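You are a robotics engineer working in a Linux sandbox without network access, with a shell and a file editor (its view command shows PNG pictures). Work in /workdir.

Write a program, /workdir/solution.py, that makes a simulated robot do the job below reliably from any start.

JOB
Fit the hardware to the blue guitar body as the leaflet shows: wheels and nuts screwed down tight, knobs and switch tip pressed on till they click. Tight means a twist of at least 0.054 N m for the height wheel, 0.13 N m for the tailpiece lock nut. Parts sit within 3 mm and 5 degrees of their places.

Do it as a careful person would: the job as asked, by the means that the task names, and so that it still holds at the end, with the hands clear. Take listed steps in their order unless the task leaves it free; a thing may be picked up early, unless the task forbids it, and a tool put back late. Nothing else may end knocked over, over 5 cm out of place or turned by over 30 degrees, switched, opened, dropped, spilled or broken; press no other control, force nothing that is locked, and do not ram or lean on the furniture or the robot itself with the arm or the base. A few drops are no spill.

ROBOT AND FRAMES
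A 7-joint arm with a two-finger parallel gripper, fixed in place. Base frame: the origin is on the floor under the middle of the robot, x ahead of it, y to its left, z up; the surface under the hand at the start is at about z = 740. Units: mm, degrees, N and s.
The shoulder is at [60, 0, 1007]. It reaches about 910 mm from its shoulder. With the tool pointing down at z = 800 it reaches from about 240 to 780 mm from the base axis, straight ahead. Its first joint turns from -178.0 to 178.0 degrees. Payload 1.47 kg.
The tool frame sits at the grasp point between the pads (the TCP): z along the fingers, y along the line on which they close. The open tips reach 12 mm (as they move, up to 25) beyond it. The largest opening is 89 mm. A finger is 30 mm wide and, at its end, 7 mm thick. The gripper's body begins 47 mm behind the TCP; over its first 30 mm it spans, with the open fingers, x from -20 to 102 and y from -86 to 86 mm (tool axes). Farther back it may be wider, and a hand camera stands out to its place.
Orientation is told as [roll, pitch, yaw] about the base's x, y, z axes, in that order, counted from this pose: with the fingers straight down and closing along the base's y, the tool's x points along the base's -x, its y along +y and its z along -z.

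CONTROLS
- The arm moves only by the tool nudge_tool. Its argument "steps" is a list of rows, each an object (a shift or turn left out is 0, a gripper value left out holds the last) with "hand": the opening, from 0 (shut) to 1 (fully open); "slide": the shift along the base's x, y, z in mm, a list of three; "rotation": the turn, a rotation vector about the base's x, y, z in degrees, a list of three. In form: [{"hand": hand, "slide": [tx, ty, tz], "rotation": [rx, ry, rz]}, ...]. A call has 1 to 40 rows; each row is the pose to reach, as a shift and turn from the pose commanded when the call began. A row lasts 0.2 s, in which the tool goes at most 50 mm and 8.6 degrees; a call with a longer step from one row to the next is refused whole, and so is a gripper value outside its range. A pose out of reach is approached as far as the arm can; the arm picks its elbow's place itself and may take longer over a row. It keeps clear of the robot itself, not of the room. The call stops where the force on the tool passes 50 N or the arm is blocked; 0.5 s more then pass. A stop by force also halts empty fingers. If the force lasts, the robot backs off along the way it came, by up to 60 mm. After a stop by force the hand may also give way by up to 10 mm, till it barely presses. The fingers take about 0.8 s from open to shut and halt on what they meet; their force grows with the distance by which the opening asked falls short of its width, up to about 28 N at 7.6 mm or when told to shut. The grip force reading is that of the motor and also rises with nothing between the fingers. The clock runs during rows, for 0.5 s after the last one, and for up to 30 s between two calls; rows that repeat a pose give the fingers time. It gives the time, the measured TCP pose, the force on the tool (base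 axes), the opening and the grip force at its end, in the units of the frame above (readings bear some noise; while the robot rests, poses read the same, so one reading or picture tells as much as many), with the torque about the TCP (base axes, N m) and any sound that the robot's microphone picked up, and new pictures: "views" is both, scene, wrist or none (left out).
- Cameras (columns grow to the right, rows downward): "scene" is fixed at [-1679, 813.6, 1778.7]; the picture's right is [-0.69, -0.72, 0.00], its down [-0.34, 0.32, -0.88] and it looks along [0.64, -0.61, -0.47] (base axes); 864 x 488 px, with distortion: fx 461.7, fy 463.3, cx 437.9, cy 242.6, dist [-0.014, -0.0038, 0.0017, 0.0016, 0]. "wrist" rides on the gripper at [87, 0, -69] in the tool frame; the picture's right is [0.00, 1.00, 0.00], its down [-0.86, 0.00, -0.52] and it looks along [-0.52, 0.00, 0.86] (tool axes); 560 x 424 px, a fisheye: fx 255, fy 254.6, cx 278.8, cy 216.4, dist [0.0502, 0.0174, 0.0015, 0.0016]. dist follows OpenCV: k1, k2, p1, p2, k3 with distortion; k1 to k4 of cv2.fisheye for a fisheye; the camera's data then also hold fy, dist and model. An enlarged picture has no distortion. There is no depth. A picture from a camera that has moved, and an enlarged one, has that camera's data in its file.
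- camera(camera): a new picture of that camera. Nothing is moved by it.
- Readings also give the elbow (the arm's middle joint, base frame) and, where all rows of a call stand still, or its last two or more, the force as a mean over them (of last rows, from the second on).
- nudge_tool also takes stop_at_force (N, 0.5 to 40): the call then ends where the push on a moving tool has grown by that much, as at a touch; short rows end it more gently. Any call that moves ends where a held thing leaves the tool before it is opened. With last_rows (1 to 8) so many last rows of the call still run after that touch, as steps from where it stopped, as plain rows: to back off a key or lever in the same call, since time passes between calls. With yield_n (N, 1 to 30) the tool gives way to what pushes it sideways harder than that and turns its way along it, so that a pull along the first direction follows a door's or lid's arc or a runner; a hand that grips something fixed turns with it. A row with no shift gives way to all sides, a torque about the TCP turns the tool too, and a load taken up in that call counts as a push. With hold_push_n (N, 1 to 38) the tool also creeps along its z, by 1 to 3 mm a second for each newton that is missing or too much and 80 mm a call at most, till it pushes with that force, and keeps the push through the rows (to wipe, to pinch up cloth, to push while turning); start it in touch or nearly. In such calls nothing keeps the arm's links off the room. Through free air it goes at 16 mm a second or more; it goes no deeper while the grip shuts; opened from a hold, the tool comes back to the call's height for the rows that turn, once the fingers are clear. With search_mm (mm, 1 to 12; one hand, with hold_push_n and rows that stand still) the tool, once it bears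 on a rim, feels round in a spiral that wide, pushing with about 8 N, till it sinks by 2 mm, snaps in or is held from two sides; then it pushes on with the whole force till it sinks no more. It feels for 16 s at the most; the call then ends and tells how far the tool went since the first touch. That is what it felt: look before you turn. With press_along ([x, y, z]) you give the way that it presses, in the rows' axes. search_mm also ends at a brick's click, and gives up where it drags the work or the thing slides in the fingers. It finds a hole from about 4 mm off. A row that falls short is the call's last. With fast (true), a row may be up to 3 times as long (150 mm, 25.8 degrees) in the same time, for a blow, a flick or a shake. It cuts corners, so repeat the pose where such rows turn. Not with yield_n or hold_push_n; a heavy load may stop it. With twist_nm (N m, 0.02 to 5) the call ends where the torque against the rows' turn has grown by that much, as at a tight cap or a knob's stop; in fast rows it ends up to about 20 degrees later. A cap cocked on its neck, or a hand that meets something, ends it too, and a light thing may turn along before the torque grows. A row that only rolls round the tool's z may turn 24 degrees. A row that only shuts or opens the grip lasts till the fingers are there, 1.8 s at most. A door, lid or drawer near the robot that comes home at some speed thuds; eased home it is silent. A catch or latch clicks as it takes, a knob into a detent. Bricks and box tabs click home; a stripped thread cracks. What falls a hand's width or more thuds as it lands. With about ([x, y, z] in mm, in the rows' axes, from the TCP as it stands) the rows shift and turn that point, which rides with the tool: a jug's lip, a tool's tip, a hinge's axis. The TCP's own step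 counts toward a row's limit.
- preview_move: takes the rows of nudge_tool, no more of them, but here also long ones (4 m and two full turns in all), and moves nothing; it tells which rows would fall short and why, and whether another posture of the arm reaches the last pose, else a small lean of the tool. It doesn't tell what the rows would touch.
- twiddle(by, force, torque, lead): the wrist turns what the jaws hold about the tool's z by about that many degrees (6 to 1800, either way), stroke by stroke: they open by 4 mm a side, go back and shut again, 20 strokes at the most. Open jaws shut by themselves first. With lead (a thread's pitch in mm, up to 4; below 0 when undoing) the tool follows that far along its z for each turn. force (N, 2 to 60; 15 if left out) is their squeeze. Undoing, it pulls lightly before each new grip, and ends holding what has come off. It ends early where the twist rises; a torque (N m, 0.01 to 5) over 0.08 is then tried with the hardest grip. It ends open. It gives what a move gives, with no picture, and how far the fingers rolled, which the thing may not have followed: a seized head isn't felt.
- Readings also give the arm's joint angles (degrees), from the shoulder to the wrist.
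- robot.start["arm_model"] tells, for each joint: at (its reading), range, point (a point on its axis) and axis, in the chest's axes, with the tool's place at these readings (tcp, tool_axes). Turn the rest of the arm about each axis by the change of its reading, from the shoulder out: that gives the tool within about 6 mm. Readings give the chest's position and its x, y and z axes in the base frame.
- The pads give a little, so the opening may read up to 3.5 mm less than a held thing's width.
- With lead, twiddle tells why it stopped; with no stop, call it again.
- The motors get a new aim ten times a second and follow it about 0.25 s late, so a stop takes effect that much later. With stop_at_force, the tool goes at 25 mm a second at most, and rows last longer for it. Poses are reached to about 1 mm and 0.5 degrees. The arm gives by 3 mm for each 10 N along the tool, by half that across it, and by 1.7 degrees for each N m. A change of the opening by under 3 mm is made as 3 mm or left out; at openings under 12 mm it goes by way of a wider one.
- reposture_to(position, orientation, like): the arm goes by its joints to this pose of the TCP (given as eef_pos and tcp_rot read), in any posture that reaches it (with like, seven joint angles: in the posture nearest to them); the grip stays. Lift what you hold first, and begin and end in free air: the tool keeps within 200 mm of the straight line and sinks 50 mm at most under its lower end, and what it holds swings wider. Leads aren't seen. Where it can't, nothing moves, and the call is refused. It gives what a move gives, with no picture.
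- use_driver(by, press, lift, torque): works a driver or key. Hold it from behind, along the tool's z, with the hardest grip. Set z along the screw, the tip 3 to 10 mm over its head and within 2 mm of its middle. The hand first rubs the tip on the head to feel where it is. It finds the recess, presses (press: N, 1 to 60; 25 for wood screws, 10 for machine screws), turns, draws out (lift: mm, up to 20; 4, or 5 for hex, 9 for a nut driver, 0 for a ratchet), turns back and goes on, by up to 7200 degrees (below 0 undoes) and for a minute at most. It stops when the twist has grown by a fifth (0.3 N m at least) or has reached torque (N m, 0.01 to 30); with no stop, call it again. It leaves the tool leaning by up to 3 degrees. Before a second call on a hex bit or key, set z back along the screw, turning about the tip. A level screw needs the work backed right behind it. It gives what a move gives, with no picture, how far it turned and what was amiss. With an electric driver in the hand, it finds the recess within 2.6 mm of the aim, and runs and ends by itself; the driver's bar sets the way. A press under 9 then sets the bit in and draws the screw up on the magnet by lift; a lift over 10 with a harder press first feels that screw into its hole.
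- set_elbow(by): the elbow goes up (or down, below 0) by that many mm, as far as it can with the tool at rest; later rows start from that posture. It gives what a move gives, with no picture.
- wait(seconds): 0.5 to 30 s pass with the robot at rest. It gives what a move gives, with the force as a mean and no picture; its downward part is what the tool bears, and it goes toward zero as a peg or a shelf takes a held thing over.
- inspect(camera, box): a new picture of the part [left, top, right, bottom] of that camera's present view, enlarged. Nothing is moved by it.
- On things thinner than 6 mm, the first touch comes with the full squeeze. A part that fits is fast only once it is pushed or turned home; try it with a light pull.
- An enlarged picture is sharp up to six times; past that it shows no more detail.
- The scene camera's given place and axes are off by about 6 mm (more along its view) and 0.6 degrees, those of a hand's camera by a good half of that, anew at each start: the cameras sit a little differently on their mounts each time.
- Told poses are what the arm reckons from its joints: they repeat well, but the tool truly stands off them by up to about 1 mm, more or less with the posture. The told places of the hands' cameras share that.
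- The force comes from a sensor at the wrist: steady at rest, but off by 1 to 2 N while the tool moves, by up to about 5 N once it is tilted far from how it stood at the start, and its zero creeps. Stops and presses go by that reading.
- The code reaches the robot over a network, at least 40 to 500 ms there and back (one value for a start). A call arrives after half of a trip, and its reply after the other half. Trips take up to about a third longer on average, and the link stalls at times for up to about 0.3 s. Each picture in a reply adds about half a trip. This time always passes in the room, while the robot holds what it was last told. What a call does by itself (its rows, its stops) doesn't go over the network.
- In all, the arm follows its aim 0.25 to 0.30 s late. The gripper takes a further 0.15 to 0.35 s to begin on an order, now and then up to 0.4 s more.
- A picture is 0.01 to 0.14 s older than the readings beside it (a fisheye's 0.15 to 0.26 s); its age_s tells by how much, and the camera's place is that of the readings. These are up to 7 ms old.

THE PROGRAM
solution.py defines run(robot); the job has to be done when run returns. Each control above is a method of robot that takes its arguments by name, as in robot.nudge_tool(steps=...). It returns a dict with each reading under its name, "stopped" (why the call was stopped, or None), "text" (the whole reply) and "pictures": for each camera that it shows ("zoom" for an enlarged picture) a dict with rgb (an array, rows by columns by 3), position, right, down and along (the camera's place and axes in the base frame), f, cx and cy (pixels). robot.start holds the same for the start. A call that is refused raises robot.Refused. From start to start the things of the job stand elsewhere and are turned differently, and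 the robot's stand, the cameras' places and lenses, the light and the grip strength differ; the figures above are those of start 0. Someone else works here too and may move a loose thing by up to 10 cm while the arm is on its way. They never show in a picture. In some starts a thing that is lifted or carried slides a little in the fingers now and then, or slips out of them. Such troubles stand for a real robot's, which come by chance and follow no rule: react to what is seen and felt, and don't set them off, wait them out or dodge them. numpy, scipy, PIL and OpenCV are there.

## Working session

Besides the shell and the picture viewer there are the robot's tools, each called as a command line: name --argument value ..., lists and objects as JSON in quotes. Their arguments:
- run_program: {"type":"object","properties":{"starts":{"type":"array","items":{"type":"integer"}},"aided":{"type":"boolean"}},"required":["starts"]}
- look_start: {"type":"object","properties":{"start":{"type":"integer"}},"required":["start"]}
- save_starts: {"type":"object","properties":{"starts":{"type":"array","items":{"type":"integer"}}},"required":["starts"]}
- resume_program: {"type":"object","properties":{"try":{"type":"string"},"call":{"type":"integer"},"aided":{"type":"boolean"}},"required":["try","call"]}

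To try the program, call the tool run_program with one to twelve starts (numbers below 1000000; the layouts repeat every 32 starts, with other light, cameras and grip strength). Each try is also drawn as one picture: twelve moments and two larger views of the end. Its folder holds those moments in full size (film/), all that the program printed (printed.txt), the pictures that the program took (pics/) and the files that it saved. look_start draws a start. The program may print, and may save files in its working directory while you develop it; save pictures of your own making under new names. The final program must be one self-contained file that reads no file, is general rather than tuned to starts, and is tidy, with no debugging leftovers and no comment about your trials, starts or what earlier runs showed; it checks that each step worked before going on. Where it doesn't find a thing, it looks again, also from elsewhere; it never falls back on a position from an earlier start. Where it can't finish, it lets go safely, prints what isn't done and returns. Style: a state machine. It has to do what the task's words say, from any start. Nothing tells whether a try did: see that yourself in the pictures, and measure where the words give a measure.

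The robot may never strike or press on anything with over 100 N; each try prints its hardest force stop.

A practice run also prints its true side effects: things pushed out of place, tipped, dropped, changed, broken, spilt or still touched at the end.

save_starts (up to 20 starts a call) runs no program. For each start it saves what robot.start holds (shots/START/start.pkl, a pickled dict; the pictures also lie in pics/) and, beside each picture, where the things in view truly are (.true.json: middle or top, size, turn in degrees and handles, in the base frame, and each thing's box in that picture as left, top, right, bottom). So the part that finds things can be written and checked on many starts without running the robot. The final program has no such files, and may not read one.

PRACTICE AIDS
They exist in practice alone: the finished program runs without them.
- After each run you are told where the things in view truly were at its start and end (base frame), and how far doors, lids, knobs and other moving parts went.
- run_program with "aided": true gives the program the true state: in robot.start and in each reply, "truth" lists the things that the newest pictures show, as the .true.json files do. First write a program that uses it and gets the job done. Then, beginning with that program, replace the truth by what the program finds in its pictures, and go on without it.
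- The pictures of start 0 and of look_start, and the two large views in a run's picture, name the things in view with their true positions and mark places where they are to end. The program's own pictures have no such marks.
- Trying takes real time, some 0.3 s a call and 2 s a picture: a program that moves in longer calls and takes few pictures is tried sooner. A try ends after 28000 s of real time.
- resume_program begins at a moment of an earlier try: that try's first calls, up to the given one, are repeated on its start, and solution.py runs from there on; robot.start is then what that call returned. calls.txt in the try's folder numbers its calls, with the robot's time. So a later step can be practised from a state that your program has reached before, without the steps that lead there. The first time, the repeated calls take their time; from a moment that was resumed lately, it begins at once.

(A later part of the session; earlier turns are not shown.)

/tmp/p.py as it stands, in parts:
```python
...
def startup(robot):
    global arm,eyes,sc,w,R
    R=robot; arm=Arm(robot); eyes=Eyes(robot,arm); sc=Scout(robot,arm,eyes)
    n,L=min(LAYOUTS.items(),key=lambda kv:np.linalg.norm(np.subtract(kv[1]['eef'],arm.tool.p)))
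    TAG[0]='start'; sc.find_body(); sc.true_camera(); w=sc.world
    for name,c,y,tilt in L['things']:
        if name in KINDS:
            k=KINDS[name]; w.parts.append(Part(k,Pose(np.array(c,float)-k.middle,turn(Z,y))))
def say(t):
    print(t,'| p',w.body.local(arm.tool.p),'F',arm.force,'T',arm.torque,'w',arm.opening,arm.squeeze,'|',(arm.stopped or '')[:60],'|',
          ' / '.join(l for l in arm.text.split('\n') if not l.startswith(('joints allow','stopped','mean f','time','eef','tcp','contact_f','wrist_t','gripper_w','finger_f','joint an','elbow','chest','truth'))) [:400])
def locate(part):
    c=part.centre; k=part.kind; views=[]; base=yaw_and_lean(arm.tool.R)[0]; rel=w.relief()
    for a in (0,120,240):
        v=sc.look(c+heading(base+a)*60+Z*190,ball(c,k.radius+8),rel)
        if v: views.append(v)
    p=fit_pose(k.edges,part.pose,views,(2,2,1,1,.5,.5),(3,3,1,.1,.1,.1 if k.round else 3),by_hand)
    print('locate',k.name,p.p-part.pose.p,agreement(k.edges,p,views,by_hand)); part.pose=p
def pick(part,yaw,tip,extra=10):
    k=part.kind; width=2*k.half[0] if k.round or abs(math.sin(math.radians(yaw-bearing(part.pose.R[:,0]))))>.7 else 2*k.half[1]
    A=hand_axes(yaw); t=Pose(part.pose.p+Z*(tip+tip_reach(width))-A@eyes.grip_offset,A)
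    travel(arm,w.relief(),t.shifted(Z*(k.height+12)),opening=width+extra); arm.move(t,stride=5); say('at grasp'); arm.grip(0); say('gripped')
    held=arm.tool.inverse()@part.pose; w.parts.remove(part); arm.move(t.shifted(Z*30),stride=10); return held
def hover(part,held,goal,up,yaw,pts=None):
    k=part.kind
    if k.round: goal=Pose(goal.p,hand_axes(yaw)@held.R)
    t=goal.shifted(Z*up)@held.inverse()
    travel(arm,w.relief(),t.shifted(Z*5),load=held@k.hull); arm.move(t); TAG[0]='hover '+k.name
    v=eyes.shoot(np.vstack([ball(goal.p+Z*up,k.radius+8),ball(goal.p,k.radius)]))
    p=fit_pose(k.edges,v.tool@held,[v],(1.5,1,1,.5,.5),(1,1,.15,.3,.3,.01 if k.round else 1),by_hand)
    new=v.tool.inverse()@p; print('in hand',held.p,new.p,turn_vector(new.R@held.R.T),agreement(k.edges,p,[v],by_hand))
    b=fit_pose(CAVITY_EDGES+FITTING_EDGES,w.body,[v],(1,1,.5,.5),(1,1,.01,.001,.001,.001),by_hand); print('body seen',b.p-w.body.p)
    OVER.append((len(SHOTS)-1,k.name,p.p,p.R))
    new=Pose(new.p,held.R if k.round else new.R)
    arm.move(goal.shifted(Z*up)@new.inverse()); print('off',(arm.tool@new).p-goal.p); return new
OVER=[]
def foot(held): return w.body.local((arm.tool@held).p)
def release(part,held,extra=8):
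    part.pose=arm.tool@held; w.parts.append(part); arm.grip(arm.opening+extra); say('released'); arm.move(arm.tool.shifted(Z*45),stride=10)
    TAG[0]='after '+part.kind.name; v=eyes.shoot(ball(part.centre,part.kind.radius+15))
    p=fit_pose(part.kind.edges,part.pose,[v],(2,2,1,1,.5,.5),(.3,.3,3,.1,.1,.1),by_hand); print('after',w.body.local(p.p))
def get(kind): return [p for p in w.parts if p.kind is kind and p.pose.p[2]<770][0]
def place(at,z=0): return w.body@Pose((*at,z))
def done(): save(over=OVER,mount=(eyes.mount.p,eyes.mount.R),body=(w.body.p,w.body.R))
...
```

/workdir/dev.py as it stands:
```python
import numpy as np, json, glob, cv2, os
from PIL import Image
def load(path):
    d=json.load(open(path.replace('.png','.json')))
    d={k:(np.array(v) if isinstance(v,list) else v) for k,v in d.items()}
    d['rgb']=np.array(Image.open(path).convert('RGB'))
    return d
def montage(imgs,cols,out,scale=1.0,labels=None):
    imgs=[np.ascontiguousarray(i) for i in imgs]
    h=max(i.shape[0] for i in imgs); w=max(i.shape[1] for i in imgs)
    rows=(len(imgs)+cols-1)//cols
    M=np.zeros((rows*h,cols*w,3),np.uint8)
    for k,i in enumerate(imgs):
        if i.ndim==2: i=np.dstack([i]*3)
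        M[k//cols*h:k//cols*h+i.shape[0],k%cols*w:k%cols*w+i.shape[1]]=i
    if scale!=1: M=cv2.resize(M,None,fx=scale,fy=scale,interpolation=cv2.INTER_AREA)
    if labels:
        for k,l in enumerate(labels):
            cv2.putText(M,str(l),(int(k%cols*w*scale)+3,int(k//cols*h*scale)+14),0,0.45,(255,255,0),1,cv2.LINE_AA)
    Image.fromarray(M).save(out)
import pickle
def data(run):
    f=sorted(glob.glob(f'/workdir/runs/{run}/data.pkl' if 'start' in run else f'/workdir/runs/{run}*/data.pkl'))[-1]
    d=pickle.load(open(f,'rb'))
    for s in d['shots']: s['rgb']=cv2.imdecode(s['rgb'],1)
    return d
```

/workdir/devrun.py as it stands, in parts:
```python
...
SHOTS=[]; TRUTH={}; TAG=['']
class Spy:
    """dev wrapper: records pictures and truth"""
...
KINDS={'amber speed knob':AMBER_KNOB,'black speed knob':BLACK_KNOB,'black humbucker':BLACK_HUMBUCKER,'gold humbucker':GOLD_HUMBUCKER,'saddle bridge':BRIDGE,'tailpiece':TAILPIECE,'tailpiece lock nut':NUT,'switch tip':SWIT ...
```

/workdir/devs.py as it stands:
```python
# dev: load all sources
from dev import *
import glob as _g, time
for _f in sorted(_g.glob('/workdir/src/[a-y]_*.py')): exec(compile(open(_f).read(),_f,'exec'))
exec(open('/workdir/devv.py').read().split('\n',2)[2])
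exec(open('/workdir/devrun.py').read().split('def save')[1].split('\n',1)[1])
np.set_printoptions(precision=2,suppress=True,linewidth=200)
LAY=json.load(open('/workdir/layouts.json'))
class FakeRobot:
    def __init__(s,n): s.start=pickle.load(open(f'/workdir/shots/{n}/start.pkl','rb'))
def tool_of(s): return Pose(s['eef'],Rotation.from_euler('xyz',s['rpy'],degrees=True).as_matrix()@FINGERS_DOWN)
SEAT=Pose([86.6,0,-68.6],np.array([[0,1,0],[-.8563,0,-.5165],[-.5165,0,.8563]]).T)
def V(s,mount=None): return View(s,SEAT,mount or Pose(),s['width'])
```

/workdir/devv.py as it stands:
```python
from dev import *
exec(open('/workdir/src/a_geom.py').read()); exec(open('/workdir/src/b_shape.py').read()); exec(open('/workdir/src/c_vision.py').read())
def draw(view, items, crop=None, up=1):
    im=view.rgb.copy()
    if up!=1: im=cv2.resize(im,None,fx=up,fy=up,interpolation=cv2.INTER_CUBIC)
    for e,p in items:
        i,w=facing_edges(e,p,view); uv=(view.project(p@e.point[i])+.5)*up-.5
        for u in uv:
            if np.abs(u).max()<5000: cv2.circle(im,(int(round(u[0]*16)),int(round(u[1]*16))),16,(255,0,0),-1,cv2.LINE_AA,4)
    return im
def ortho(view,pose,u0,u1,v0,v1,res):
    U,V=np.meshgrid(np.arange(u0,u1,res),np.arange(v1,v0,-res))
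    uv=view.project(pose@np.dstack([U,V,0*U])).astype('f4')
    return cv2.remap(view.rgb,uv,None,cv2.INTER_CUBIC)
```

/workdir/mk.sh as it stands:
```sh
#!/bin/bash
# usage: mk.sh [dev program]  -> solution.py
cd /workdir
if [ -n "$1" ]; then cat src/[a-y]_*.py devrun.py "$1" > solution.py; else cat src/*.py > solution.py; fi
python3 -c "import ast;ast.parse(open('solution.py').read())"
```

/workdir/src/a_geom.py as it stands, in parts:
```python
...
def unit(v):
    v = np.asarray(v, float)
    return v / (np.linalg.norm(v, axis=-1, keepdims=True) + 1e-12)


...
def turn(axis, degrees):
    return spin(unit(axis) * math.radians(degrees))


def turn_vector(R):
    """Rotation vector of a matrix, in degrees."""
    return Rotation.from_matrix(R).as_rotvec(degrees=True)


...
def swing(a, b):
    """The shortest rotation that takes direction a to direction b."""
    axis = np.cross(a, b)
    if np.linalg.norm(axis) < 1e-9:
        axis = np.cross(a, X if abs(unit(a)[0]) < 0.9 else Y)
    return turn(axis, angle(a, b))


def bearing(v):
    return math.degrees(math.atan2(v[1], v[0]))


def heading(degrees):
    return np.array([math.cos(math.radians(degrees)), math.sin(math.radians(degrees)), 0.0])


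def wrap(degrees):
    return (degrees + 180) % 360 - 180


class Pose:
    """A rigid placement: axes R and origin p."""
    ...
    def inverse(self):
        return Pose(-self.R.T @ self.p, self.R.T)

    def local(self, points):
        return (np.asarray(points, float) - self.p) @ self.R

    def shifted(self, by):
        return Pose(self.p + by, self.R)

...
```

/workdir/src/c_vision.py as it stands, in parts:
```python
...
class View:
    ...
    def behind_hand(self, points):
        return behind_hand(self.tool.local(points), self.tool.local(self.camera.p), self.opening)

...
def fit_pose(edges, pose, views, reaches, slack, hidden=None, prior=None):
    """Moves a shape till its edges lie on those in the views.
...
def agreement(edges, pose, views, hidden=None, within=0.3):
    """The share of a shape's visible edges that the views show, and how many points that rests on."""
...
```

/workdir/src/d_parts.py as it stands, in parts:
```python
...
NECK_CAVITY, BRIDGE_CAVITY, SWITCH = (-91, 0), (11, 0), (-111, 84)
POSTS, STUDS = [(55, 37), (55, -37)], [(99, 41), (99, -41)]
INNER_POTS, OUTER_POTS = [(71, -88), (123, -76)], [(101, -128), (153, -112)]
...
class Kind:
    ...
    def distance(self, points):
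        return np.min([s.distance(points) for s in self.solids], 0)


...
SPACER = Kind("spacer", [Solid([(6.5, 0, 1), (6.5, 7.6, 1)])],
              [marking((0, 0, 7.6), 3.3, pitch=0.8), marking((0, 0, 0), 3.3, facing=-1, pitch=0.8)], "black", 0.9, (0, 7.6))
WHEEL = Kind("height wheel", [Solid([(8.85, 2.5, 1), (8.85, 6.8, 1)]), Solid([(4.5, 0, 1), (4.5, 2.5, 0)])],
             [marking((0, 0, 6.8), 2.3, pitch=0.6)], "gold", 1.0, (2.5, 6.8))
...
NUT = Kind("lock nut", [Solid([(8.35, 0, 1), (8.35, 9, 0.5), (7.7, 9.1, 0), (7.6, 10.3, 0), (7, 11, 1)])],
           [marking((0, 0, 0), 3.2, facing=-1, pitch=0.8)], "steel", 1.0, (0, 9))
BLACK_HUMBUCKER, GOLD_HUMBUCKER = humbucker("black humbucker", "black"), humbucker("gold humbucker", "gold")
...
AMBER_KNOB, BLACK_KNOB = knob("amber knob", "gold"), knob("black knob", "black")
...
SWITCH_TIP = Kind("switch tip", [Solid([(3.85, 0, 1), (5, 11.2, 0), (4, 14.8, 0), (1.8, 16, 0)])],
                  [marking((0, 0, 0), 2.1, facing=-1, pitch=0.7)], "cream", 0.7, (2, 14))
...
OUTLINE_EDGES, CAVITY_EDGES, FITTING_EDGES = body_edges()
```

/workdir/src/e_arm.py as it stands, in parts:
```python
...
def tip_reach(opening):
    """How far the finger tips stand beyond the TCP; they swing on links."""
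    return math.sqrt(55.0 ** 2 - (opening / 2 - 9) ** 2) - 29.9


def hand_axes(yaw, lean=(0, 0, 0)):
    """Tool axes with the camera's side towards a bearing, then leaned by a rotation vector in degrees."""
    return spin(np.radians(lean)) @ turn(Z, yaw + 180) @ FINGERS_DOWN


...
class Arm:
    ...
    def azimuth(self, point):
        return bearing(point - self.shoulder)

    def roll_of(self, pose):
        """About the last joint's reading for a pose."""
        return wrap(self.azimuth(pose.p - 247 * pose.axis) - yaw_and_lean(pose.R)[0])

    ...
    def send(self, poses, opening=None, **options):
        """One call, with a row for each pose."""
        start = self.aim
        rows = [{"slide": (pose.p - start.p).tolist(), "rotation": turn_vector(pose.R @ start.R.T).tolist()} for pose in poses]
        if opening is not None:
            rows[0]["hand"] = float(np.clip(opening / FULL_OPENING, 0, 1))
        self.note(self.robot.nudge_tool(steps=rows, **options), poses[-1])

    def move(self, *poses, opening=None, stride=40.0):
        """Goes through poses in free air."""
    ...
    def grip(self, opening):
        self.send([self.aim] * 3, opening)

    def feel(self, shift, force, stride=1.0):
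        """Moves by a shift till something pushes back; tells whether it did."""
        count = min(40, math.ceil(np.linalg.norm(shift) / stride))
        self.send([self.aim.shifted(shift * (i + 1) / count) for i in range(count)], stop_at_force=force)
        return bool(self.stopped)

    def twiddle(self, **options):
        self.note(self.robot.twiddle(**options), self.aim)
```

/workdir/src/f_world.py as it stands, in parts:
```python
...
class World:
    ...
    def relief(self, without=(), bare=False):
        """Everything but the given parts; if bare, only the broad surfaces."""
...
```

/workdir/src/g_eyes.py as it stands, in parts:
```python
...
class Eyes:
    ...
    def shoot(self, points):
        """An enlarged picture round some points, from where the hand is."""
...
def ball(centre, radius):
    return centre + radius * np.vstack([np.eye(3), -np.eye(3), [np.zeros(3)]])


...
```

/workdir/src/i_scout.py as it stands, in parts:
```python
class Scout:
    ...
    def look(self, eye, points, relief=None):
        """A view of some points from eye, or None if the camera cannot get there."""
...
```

View /tmp/a.png

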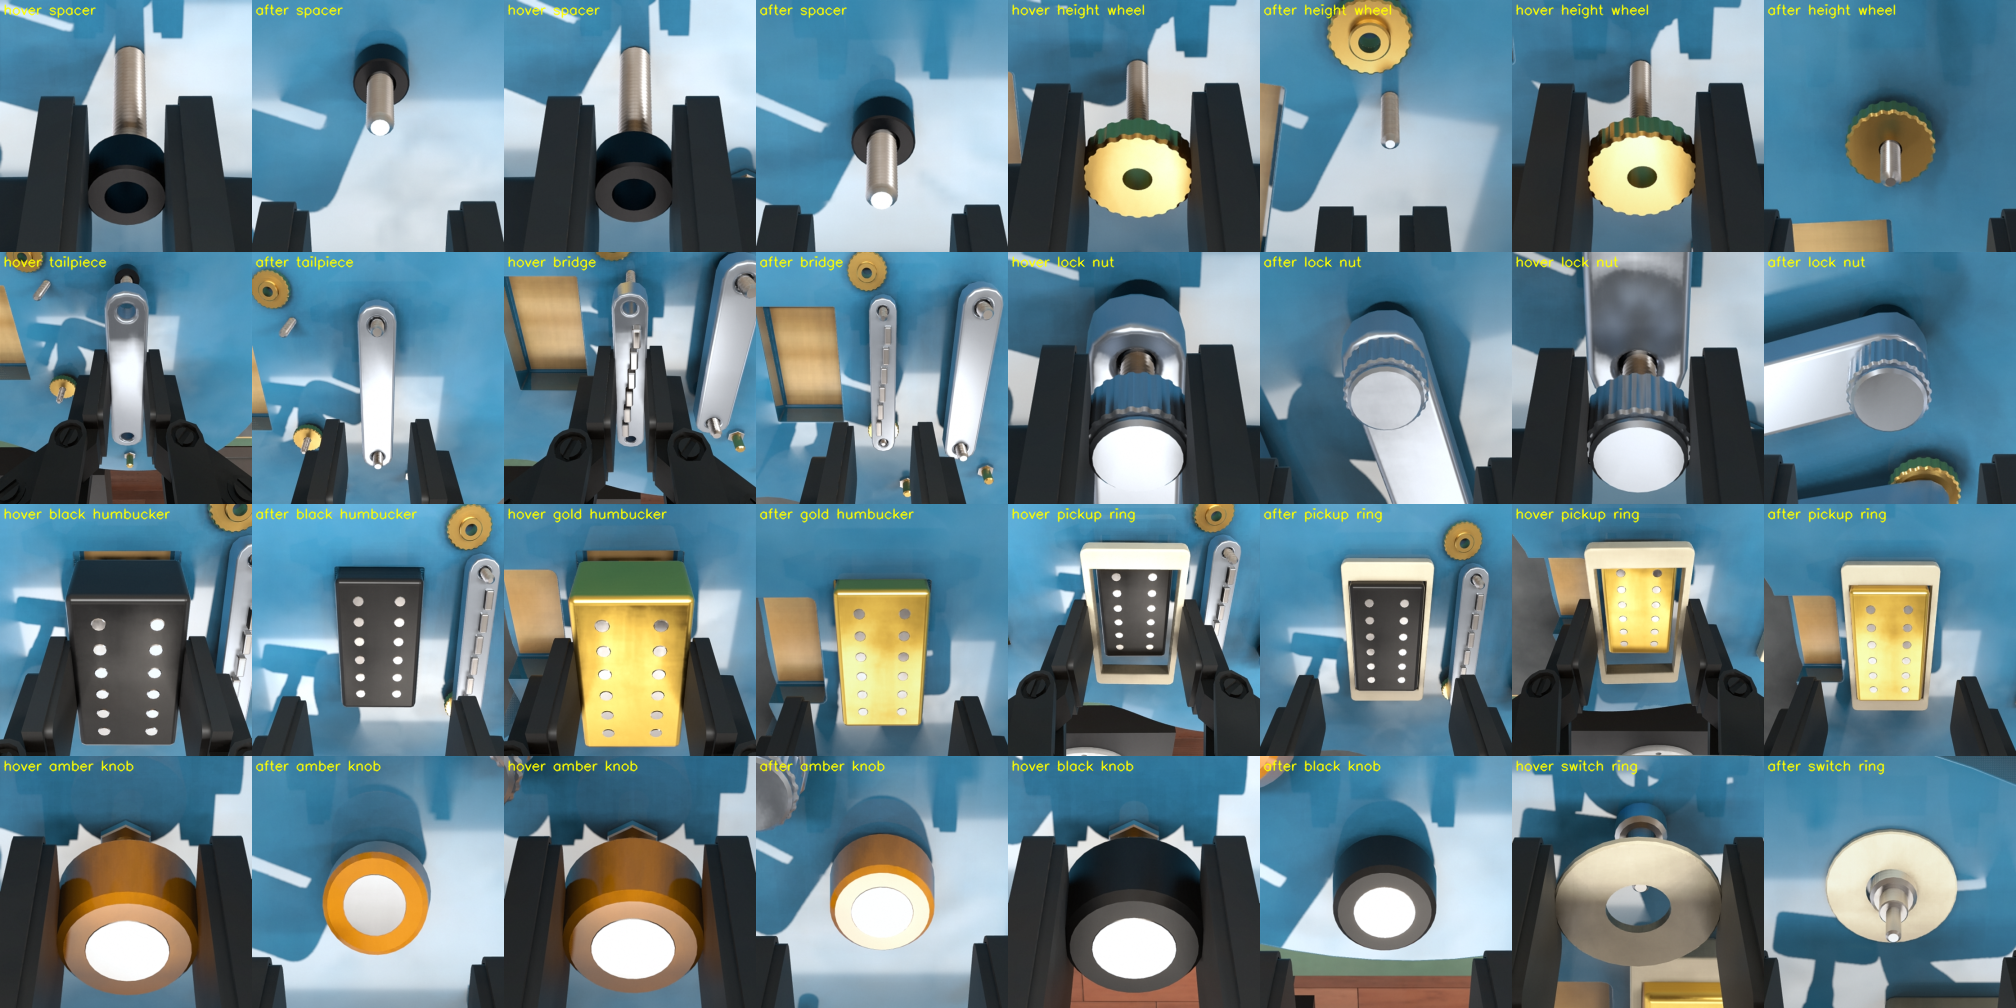

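```bash
cd /workdir
cat > /tmp/t.py <<'EOF'
from devs import *
d=data('018'); S=d['shots']; m=Pose(*d['mount']); b=Pose(*d['body'])
K={k.name:k for k in KINDS.values()}
SEAT.p[:]=[86.58,-.01,-68.79]
ims=[]
for i,name,p,R in d['over']:
    v=V(S[i],m); k=K[name]; P=Pose(p,R)
    q=fit_pose(k.edges,P,[v],(1,1,.5,.5,.3,.3),(3,3,3,.01,.01,.01),by_hand)
    hid=lambda pts,view: view.behind_hand(pts)|(k.distance(P.local(pts[:,None]+unit(view.camera.p-pts)[:,None]*np.arange(1,60,1.)[:,None])).min(1)<.5)
    bb=fit_pose(CAVITY_EDGES+FITTING_EDGES,b,[v],(1,1,.5,.5,.3),(1,1,.01,.001,.001,.001),hid)
    print(name,v.tool.local(P.p),'free z',v.tool.local(q.p),'body',(bb.p-b.p)@v.tool.R,np.round(agreement(CAVITY_EDGES+FITTING_EDGES,bb,[v],hid),2))
    if name in('spacer','amber knob','black knob','lock nut','height wheel'): ims.append(draw(v,[(k.edges,P),(FITTING_EDGES,b)],up=1.2))
montage(ims[1::2]+ims[-1:],3,'/tmp/a.png',1)
EOF
./py /tmp/t.py
```

```text
spacer [-0.46  0.29 25.41] free z [-1.49  0.24 26.44] body [-0.27  0.33 -0.  ] [ 0.8 53.3]
spacer [-0.24  0.2  25.82] free z [-1.06  0.22 26.66] body [-0.28  0.27  0.  ] [ 0.81 53.  ]
height wheel [-0.72  0.08 26.11] free z [-0.91  0.09 25.99] body [-0.24  0.26 -0.  ] [ 0.82 43.  ]
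height wheel [ 0.02  0.17 25.65] free z [-0.22  0.16 25.74] body [-0.27  0.15 -0.  ] [ 0.74 32.  ]
tailpiece [-0.31  0.15 25.88] free z [-0.16  0.15 25.56] body [0.06 0.1  0.  ] [  0.67 221.  ]
bridge [ 0.49 -0.19 25.77] free z [ 0.39 -0.21 26.02] body [ 0.07 -0.06 -0.  ] [  0.62 206.8 ]
lock nut [-0.38  0.03 26.04] free z [ 0.04  0.1  25.21] body [-0.01  0.16 -0.  ] [ 0.16 47.  ]
lock nut [-0.44  0.18 26.18] free z [ 0.32  0.2  25.4 ] body [0.   0.15 0.  ] [ 0.18 47.  ]
black humbucker [-0.66 -0.08 43.06] free z [-1.49  0.04 43.79] body [0.18 0.17 0.  ] [ 0.53 37.  ]
gold humbucker [-0.61 -0.02 43.38] free z [-0.5   0.04 42.91] body [ 0.29 -0.06  0.  ] [ 0.73 25.  ]
pickup ring [-0.89  0.03 24.35] free z [-0.7   0.11 23.88] body [0.16 0.   0.  ] [ 0.33 63.5 ]
pickup ring [-0.17  0.25 23.9 ] free z [-0.12  0.11 23.53] body [0. 0. 0.] [0. 0.]
amber knob [-1.01  0.01 27.27] free z [-0.62  0.07 26.79] body [-0.13 -0.01 -0.  ] [0.16 1.  ]
amber knob [-0.72  0.1  27.3 ] free z [-0.52  0.11 27.07] body [0. 0. 0.] [0. 0.]
black knob [ 0.03  0.13 26.69] free z [-0.23  0.13 26.94] body [0. 0. 0.] [0. 0.]
switch ring [-0.92  0.1  22.11] free z [-0.73  0.1  21.8 ] body [ 0.44  0.54 -0.  ] [ 0.75 74.  ]
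```

View /tmp/a.png

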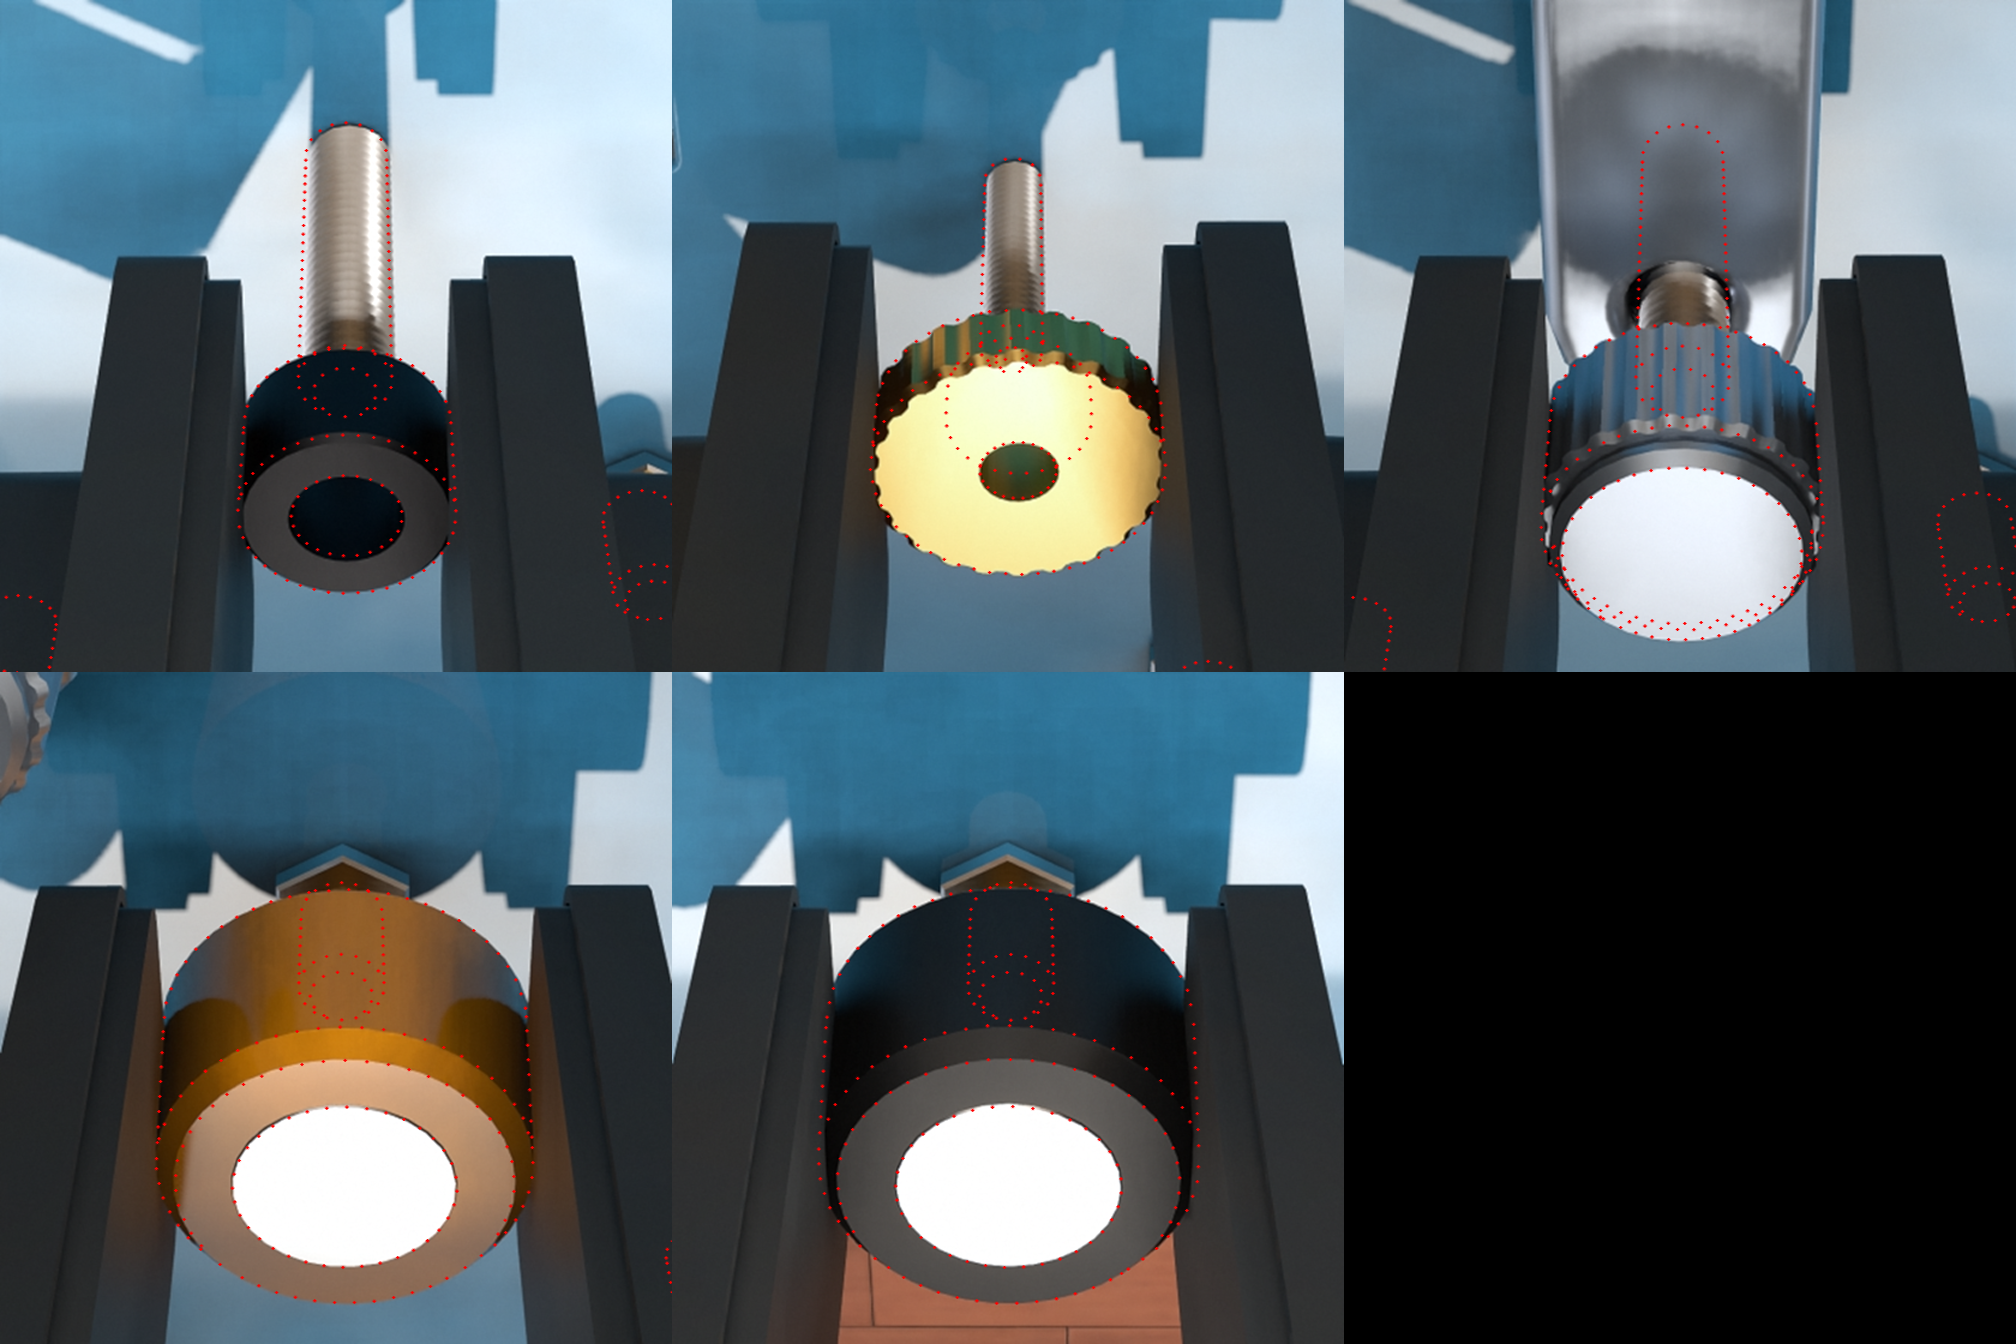

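```bash
cd /workdir && python3 - <<'EOF'
s=open('mech.py').read()
s=s.replace("    new=Pose(new.p,held.R if k.round else new.R)\n","    new=Pose([(held.p[0]*2+new.p[0])/3,new.p[1],held.p[2]],held.R if k.round else new.R)\n")
s+='''
def inhand(k,h):
    v=eyes.shoot(ball((arm.tool@h)@k.middle,k.radius+6)); p=fit_pose(k.edges,v.tool@h,[v],(2,1.5,1,1,.5,.5),(1,1,1,5,5,5),by_hand); n=v.tool.inverse()@p
    print('    inhand',n.p-h.p,turn_vector(swing(h.axis,n.axis)))
def trials(k,h,at,top,depth):
    g=Pose(place(at,top+1.5).p,(arm.aim@h).R)@h.inverse(); inhand(k,h)
    for mode in ('feel8','search'):
        for off in ((.9,0),(0,.9),(-1.4,-.6)):
            t=g.shifted(g.R@[*off,0]); arm.move(t.shifted(Z*3),t); t0=R.last['time']
            if mode=='feel8': arm.feel(-Z*depth,8,.5)
            else: arm.send([arm.aim]*3,hold_push_n=6,search_mm=3)
            print(k.name,mode,off,'foot',foot(h)-[*at,0],'F',arm.force,round(R.last['time']-t0),[l[:230] for l in arm.text.split('\\n')[12:] if not l.startswith(('joints','mean','chest','truth'))] if mode=='search' else '')
            arm.move(Pose([*arm.aim.p[:2],g.p[2]+2],arm.aim.R),stride=4)
        inhand(k,h)
    arm.move(g)
'''
open('mech.py','w').write(s)
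EOF
cat > p_m1.py <<'EOF'
def run(robot):
    robot=Spy(robot); startup(robot); yaw=bearing(w.body.R[:,1]); ux=yaw-90
    for k,at,top,tip,depth in ((SPACER,STUDS[0],26,.6,6),(WHEEL,POSTS[0],19,.6,6),(NUT,STUDS[1],26,.8,6),(AMBER_KNOB,INNER_POTS[0],11,2,6)):
        p=get(k); locate(p); h=pick(p,yaw,tip); h=hover(p,h,place(at),top+3,yaw); trials(k,h,at,top,depth)
        arm.send([arm.aim]*3,hold_push_n=6 if k is not AMBER_KNOB else 25,search_mm=3); say('final'); print(foot(h))
        arm.move(arm.aim.shifted(Z*1.5)); release(p,h)
    k,at=BLACK_HUMBUCKER,BRIDGE_CAVITY
    p=get(k); locate(p); y=bearing(p.pose.R[:,1]); y=min((y,y+180),key=lambda a:abs(wrap(a-arm.azimuth(p.centre))))
    h=pick(p,y,19); g=min((place(at),place(at)@Pose(R=turn(Z,180))),key=lambda g:abs(arm.roll_of(g@h.inverse())))
    h=hover(p,h,g,4,yaw); trials(k,h,at,0,6); arm.feel(-Z*25,5); release(p,h)
    done()
EOF
cat /tmp/lay.py mech.py p_m1.py > /tmp/p.py; ./mk.sh /tmp/p.py
```

```text
(no output)
```

run_program --starts '[12]' --aided true

```text
start 12: the program ran to its end; ended at 560 s after 247 calls; force stops 0; side effects: none; picture: runs/019_start12/film.png
truly, at the start (base frame, mm): gold humbucker middle [527.0, 368.0, 766.0], turned -156.0 degrees; pickup ring middle [436.0, 340.0, 764.0], turned -90.0 degrees; black humbucker middle [551.0, 260.0, 766.0], turned -90.0 degrees; pickup ring middle [436.0, 260.0, 764.0], turned -90.0 degrees; saddle bridge middle [319.0, 354.0, 760.0], turned 31.0 degrees; tailpiece middle [321.0, 270.0, 758.0], turned -90.0 degrees; tailpiece spacer middle [368.0, -340.0, 765.0], turned -90.0 degrees; tailpiece spacer middle [368.0, -395.0, 765.0], turned -90.0 degrees; switch ring middle [336.0, -465.0, 762.0], turned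 -90.0 degrees; height wheel middle [311.0, -340.0, 764.0], turned -90.0 degrees; tailpiece lock nut middle [326.0, -305.0, 758.0], turned 107.0 degrees; height wheel middle [311.0, -395.0, 764.0], turned -90.0 degrees; tailpiece lock nut middle [437.0, -385.0, 758.0], turned -40.0 degrees; amber speed knob middle [274.0, -402.0, 760.0], turned -1.0 degrees; amber speed knob middle [407.0, -332.0, 760.0], turned -46.0 degrees; black speed knob middle [455.0, -315.0, 760.0], turned -117.0 degrees
truly, at the end (base frame, mm): gold humbucker middle [527.0, 368.0, 766.0], turned -156.0 degrees; pickup ring middle [436.0, 340.0, 764.0], turned -90.0 degrees; black humbucker middle [437.0, -75.0, 810.0], turned -90.0 degrees; pickup ring middle [436.0, 260.0, 764.0], turned -90.0 degrees; saddle bridge middle [319.0, 354.0, 760.0], turned 31.0 degrees; tailpiece middle [321.0, 270.0, 758.0], turned -90.0 degrees; tailpiece spacer middle [471.0, -160.0, 801.0], turned -89.0 degrees; tailpiece spacer middle [368.0, -395.0, 765.0], turned -90.0 degrees; switch ring middle [336.0, -465.0, 762.0], turned -90.0 degrees; height wheel middle [468.0, -117.0, 803.0], turned -93.0 degrees; tailpiece lock nut middle [402.0, -154.0, 805.0], turned 79.0 degrees; height wheel middle [311.0, -395.0, 764.0], turned -90.0 degrees; tailpiece lock nut middle [437.0, -385.0, 758.0], turned -40.0 degrees; amber speed knob middle [355.0, -132.0, 809.0], turned -29.0 degrees; amber speed knob middle [407.0, -332.0, 760.0], turned -46.0 degrees; black speed knob middle [455.0, -315.0, 760.0], turned -117.0 degrees
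0.  ]
off [ 0.1  -0.24 14.23]
    inhand [-0.17  0.01  0.19] [-0.36  0.12 -0.  ]
amber knob feel8 (0.9, 0) foot [ 0.64  1.51 11.63] F [0.4 0.9 0.6] 2 
amber knob feel8 (0, 0.9) foot [ 1.44  0.34 11.33] F [0.2 0.3 0.4] 2 
amber knob feel8 (-1.4, -0.6) foot [-0.87 -1.18 11.23] F [0.2 0.6 0.9] 3 
    inhand [-0.25 -0.01  0.1 ] [-0.22 -1.02 -0.01]
amber knob search (0.9, 0) foot [2.13 6.1  5.42] F [1.2 0.5 1.2] 11 ['stopped in row 3: it sank and bears again, or is held from two sides; the commanded pose is now the measured one']
amber knob search (0, 0.9) foot [-0.08  5.46  4.12] F [-3.4  0.   7.5] 18 []
amber knob search (-1.4, -0.6) foot [3.43 8.48 2.12] F [0.4 1.6 1.7] 12 ['stopped in row 3: it sank and bears again, or is held from two sides; the commanded pose is now the measured one']
    inhand [-0.03 -0.05 -0.03] [-0.02 -0.6  -0.  ]
final | p [ 68.05 -80.04  29.07] F [-1.7  1.9  3.9] T [-0.13  0.1  -0.03] w 22.8 27.7 | stopped in row 3: it sank and bears again, or is held from t | the tool went since the first touch: [5.4, 3.8, -2.8]
[ 68.   -80.86   2.13]
released | p [ 68.05 -78.94  29.77] F [0.2 0.9 0.4] T [-0.14  0.04 -0.01] w 30.4 0.0 |  | 
after [ 67.98 -79.7    2.95]
locate black humbucker [-0.48  0.08  0.14] (np.float64(0.6638844718312849), np.float64(591.0))
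at grasp | p [-323.44  115.56   -1.37] F [0.2 0.8 0.2] T [-0.12  0.03  0.  ] w 48.5 0.1 |  | 
gripped | p [-323.64  115.56   -1.07] F [0.3 2.1 0.5] T [-0.1   0.01 -0.01] w 38.0 27.7 |  | 
in hand [ 0.4   0.06 43.26] [ 0.21  0.14 43.29] [ 0.01  0.07 -0.16] (np.float64(0.7174924266413735), np.float64(194.0))
body seen [ 0.22 -0.02 -0.  ]
off [-0.2   0.05  4.43]
    inhand [-0.16  0.12  0.17] [-0.13  0.04  0.  ]
black humbucker feel8 (0.9, 0) foot [0.25 1.43 0.03] F [0.4 1.1 0.9] 3 
black humbucker feel8 (0, 0.9) foot [ 0.95  0.03 -0.07] F [0.2 1.2 0.9] 3 
black humbucker feel8 (-1.4, -0.6) foot [-0.56 -1.17  0.03] F [0.3 1.1 0.3] 3 
    inhand [-0.24  0.09  0.21] [-0.11 -0.02  0.  ]
black humbucker search (0.9, 0) foot [0.21 1.7  0.03] F [-0.8  1.3  4.1] 17 []
black humbucker search (0, 0.9) foot [4.08 2.69 0.03] F [0.4 0.9 5.4] 17 []
black humbucker search (-1.4, -0.6) foot [ -2.04  -4.33 -15.97] F [0.1 0.7 0.3] 6 ['stopped in row 3: it sank and bears again, or is held from two sides; the commanded pose is now the measured one']
    inhand [-0.77  0.07  0.55] [-0.02  0.04 -0.  ]
released | p [11.18  0.21 43.39] F [0.6 0.8 0. ] T [-0.11  0.09 -0.01] w 46.4 0.0 |  | 
after [11.13  0.18 -1.07]
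```

```bash
cd /workdir && W=380 ./pr 019 "^at grasp\|^released\|^body seen\|^gripped\|^locate" | head -42
```

```text
cal [435.98 -64.12 797.31] [ 0.05 -0.03 -89.76] [ 0.58 -0.52 -3.36] [-0.39 -0.03 -0.09] 0.71
fingers [0.13 0.06 0. ] [ 86.61 -0.03 -68.84] [0.31 0.51 0. ]
in hand [-0.23 -0.23 25.41] [-0.43 0.04 25.41] [0. 0. 0.] ((0.74), (85.0))
off [-0.49 0.2 28.76]
 inhand [-0.13 0.23 0.15] [ 0.14 2.88 -0. ]
spacer feel8 (0.9, 0) foot [ 0.1 0.63 21.76] F [-0.1 0.3 -0.1] 3 
spacer feel8 (0, 0.9) foot [ 0.69 -0.28 21.26] F [0.2 0. 0. ] 3 
spacer feel8 (-1.4, -0.6) foot [ 0.09 -0.97 22.46] F [ 0.5 0.2 -0.1] 3 
 inhand [-0.11 0.24 0.13] [ 0.15 2.79 -0. ]
spacer search (0.9, 0) foot [-0. 0.32 0.36] F [-0.2 0.5 0.5] 4 ['stopped in row 3: it sank and bears again, or is held from two sides; the commanded pose is now the measured one']
spacer search (0, 0.9) foot [ 0.44 -0.78 0.26] F [0.9 0.6 0.3] 9 ['stopped in row 3: it sank and bears again, or is held from two sides; the commanded pose is now the measured one']
spacer search (-1.4, -0.6) foot [-0.41 -1.04 0.26] F [-0.4 0.5 0.5] 4 ['stopped in row 3: it sank and bears again, or is held from two sides; the commanded pose is now the measured one']
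 inhand [-0.18 0.24 0.1 ] [-0.07 2.83 -0. ]
final | p [98.46 41.63 25.36] F [0.1 0.2 0.6] T [-0.04 0.03 -0.01] w 12.7 28.0 | stopped in row 3: it sank and bears again, or is held from t | the tool went since the first touch: [-1.4, 0.7, -26.0]
[98.5 41.26 -0.04]
after [98.78 41.14 -0.11]
in hand [ 0.64 0.06 25.95] [-0.04 0.12 25.94] [0. 0.01 0. ] ((0.62), (143.0))
off [ 0.35 0.09 22.01]
 inhand [-0.33 -0.07 -0.12] [ 0.75 1.09 -0. ]
height wheel feel8 (0.9, 0) foot [ 0.31 0.37 14.61] F [-0.8 -0.1 0.6] 3 
height wheel feel8 (0, 0.9) foot [ 0.8 -0.59 14.21] F [0.3 0.5 0.1] 3 
height wheel feel8 (-1.4, -0.6) foot [-0.1 -0.58 14.51] F [0.7 0.1 0.1] 3 
 inhand [-0.32 -0.06 -0.14] [ 0.71 1.1 -0. ]
height wheel search (0.9, 0) foot [ 0.25 -0.33 2.21] F [0. 0.1 0.9] 4 ['stopped in row 3: it sank and bears again, or is held from two sides; the commanded pose is now the measured one']
height wheel search (0, 0.9) foot [ 0.38 -0.73 2.01] F [ 0.5 0.5 -0.1] 4 ['stopped in row 3: it sank and bears again, or is held from two sides; the commanded pose is now the measured one']
height wheel search (-1.4, -0.6) foot [-0.03 -1.17 1.41] F [1. 0.4 0.7] 9 ['stopped in row 3: it sank and bears again, or is held from two sides; the commanded pose is now the measured one']
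 inhand [-0.75 -0.02 -0.69] [ 0.06 -0.48 0. ]
final | p [55.23 35.61 27.06] F [0.3 0.4 0.6] T [-0.04 0. 0. ] w 18.1 27.6 | stopped in row 3: it sank and bears again, or is held from t | the tool went since the first touch: [-1.1, 0.5, -15.7]
[55.13 36.09 1.11]
after [55.13 36.09 1.77]
in hand [-0.23 0.22 26.02] [-0.84 0.2 25.99] [-0. -0.01 0. ] ((0.64), (134.0))
off [-0.42 -0.18 29.22]
 inhand [-0.18 0.01 -0.41] [-0.09 -0.53 -0. ]
lock nut feel8 (0.9, 0) foot [ 0.13 1.05 25.32] F [0.1 0.6 1. ] 3 
lock nut feel8 (0, 0.9) foot [ 0.27 -0.62 24.12] F [-0.3 0.9 0.5] 3 
lock nut feel8 (-1.4, -0.6) foot [-0.03 -1.8 23.93] F [-1. -0.2 1.5] 2 
 inhand [-0.17 0.01 -0.46] [-0.37 -0.33 -0. ]
lock nut search (0.9, 0) foot [-0.01 -0.84 23.72] F [0. 0.4 0.6] 8 ['stopped in row 3: it sank and bears again, or is held from two sides; the commanded pose is now the measured one']
lock nut search (0, 0.9) foot [-0.71 -1.42 23.42] F [0.3 1.1 0.6] 15 ['stopped in row 3: it sank and bears again, or is held from two sides; the commanded pose is now the measured one']
lock nut search (-1.4, -0.6) foot [-2.9 -3.12 22.82] F [ 0.9 -0.5 6.2] 18 []
 inhand [-0.11 0.28 -0.14] [-0.87 0.68 -0. ]
final | p [ 96.92 -37.24 49.84] F [-0.6 1.7 4.6] T [-0.07 0.12 -0.01] w 15.6 27.5 | | the tool went since the first touch: [2.5, 1.5, -0.1]
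```

```bash
cd /workdir
python3 - <<'EOF'
s=open('mech.py').read()
s+='''
def extra(): return [l[:200] for l in arm.text.split('\\n')[1:] if not l.startswith(('joints','mean','chest','truth','eef','tcp','contact_f','wrist_t','gripper_w','finger_f','joint an','elbow'))]
def press(base,steps,dz=1):
    for i in range(steps):
        arm.send([base.shifted(-Z*dz*(i+1))]*3); arm.aim=base.shifted(-Z*dz*(i+1))
        print('  press',i,np.round(w.body.local(arm.tool.p)[2],1),arm.force,extra())
        if arm.force[2]>33: break
    arm.move(base)
def twist(n):
    arm.grip(0); base=arm.aim; t0=arm.torque[2]; out=[]
    for i in range(n):
        g=base@Pose(R=turn(Z,2*(i+1))); arm.send([g]*3); arm.aim=g; out.append(arm.torque[2]-t0)
        if extra(): print(extra())
        if abs(out[-1])>.3: break
    print('  twist',np.array(out))
'''
open('mech.py','w').write(s)
EOF
cat > p_m1.py <<'EOF'
def run(robot):
    robot=Spy(robot); startup(robot); yaw=bearing(w.body.R[:,1]); ux=yaw-90
    k,at=AMBER_KNOB,INNER_POTS[0]
    p=get(k); locate(p); h=pick(p,yaw,4); h=hover(p,h,place(at),14,yaw)
    g=Pose(place(at,12.5).p,(arm.aim@h).R)@h.inverse()
    for off in ((.7,0),(0,.7),(-.7,0),(0,-.7),(1.2,0),(0,1.2),(0,0)):
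        t=g.shifted(g.R@[*off,0]); arm.move(t.shifted(Z*3),t); f0=foot(h)-[*at,0]; arm.feel(-Z*5,8,.5); print('knob',off,f0,foot(h)-[*at,0],extra()[1:])
        if off!=(0,0): arm.move(Pose([*arm.aim.p[:2],g.p[2]+2],arm.aim.R),stride=4)
    arm.feel(-Z*8,3,.5); print(foot(h),extra()); release(p,h)
    t=Pose(place(at,25+tip_reach(8)).p,hand_axes(yaw)); arm.move(t,opening=8); arm.feel(-Z*10,2,.5); print('top',w.body.local(arm.tool.p)[2]-tip_reach(8))
    press(arm.aim,14); arm.feel(-Z*6,2,.5); print('top',w.body.local(arm.tool.p)[2]-tip_reach(8)); arm.move(t.shifted(Z*20))
    at=POSTS[0]; p=get(WHEEL); locate(p); h=pick(p,yaw,0.9); h=hover(p,h,place(at),22,yaw); arm.feel(-Z*15,8); arm.feel(-Z*8,3,.5); print(foot(h))
    arm.twiddle(by=1800,lead=0.7,force=15,torque=0.075); say('twiddle'); twist(14); release(p,h)
    # tip
    p=get(SWITCH_TIP); k=p.kind; c=p.centre; views=[]; rel=w.relief(); TAG[0]='tip'
    for a in (0,120,240): views.append(sc.look(c+heading(a)*50+Z*150,ball(c,16),rel))
    best=max((fit_pose(k.edges,Pose(c-heading(a)*8,swing(Z,heading(a))),views,(3,2,2,1,1,.5,.5),(3,3,1,10,10,20),by_hand) for a in range(0,360,20)),key=lambda q:agreement(k.edges,q,views,by_hand)[0])
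    p.pose=best; print('tip',w.board.local(best.p),best.axis,agreement(k.edges,best,views,by_hand)); OVER.append((len(SHOTS)-1,k.name,best.p,best.R))
    done()
EOF
cat /tmp/lay.py mech.py p_m1.py > /tmp/p.py; ./mk.sh /tmp/p.py
```

```text
(no output)
```

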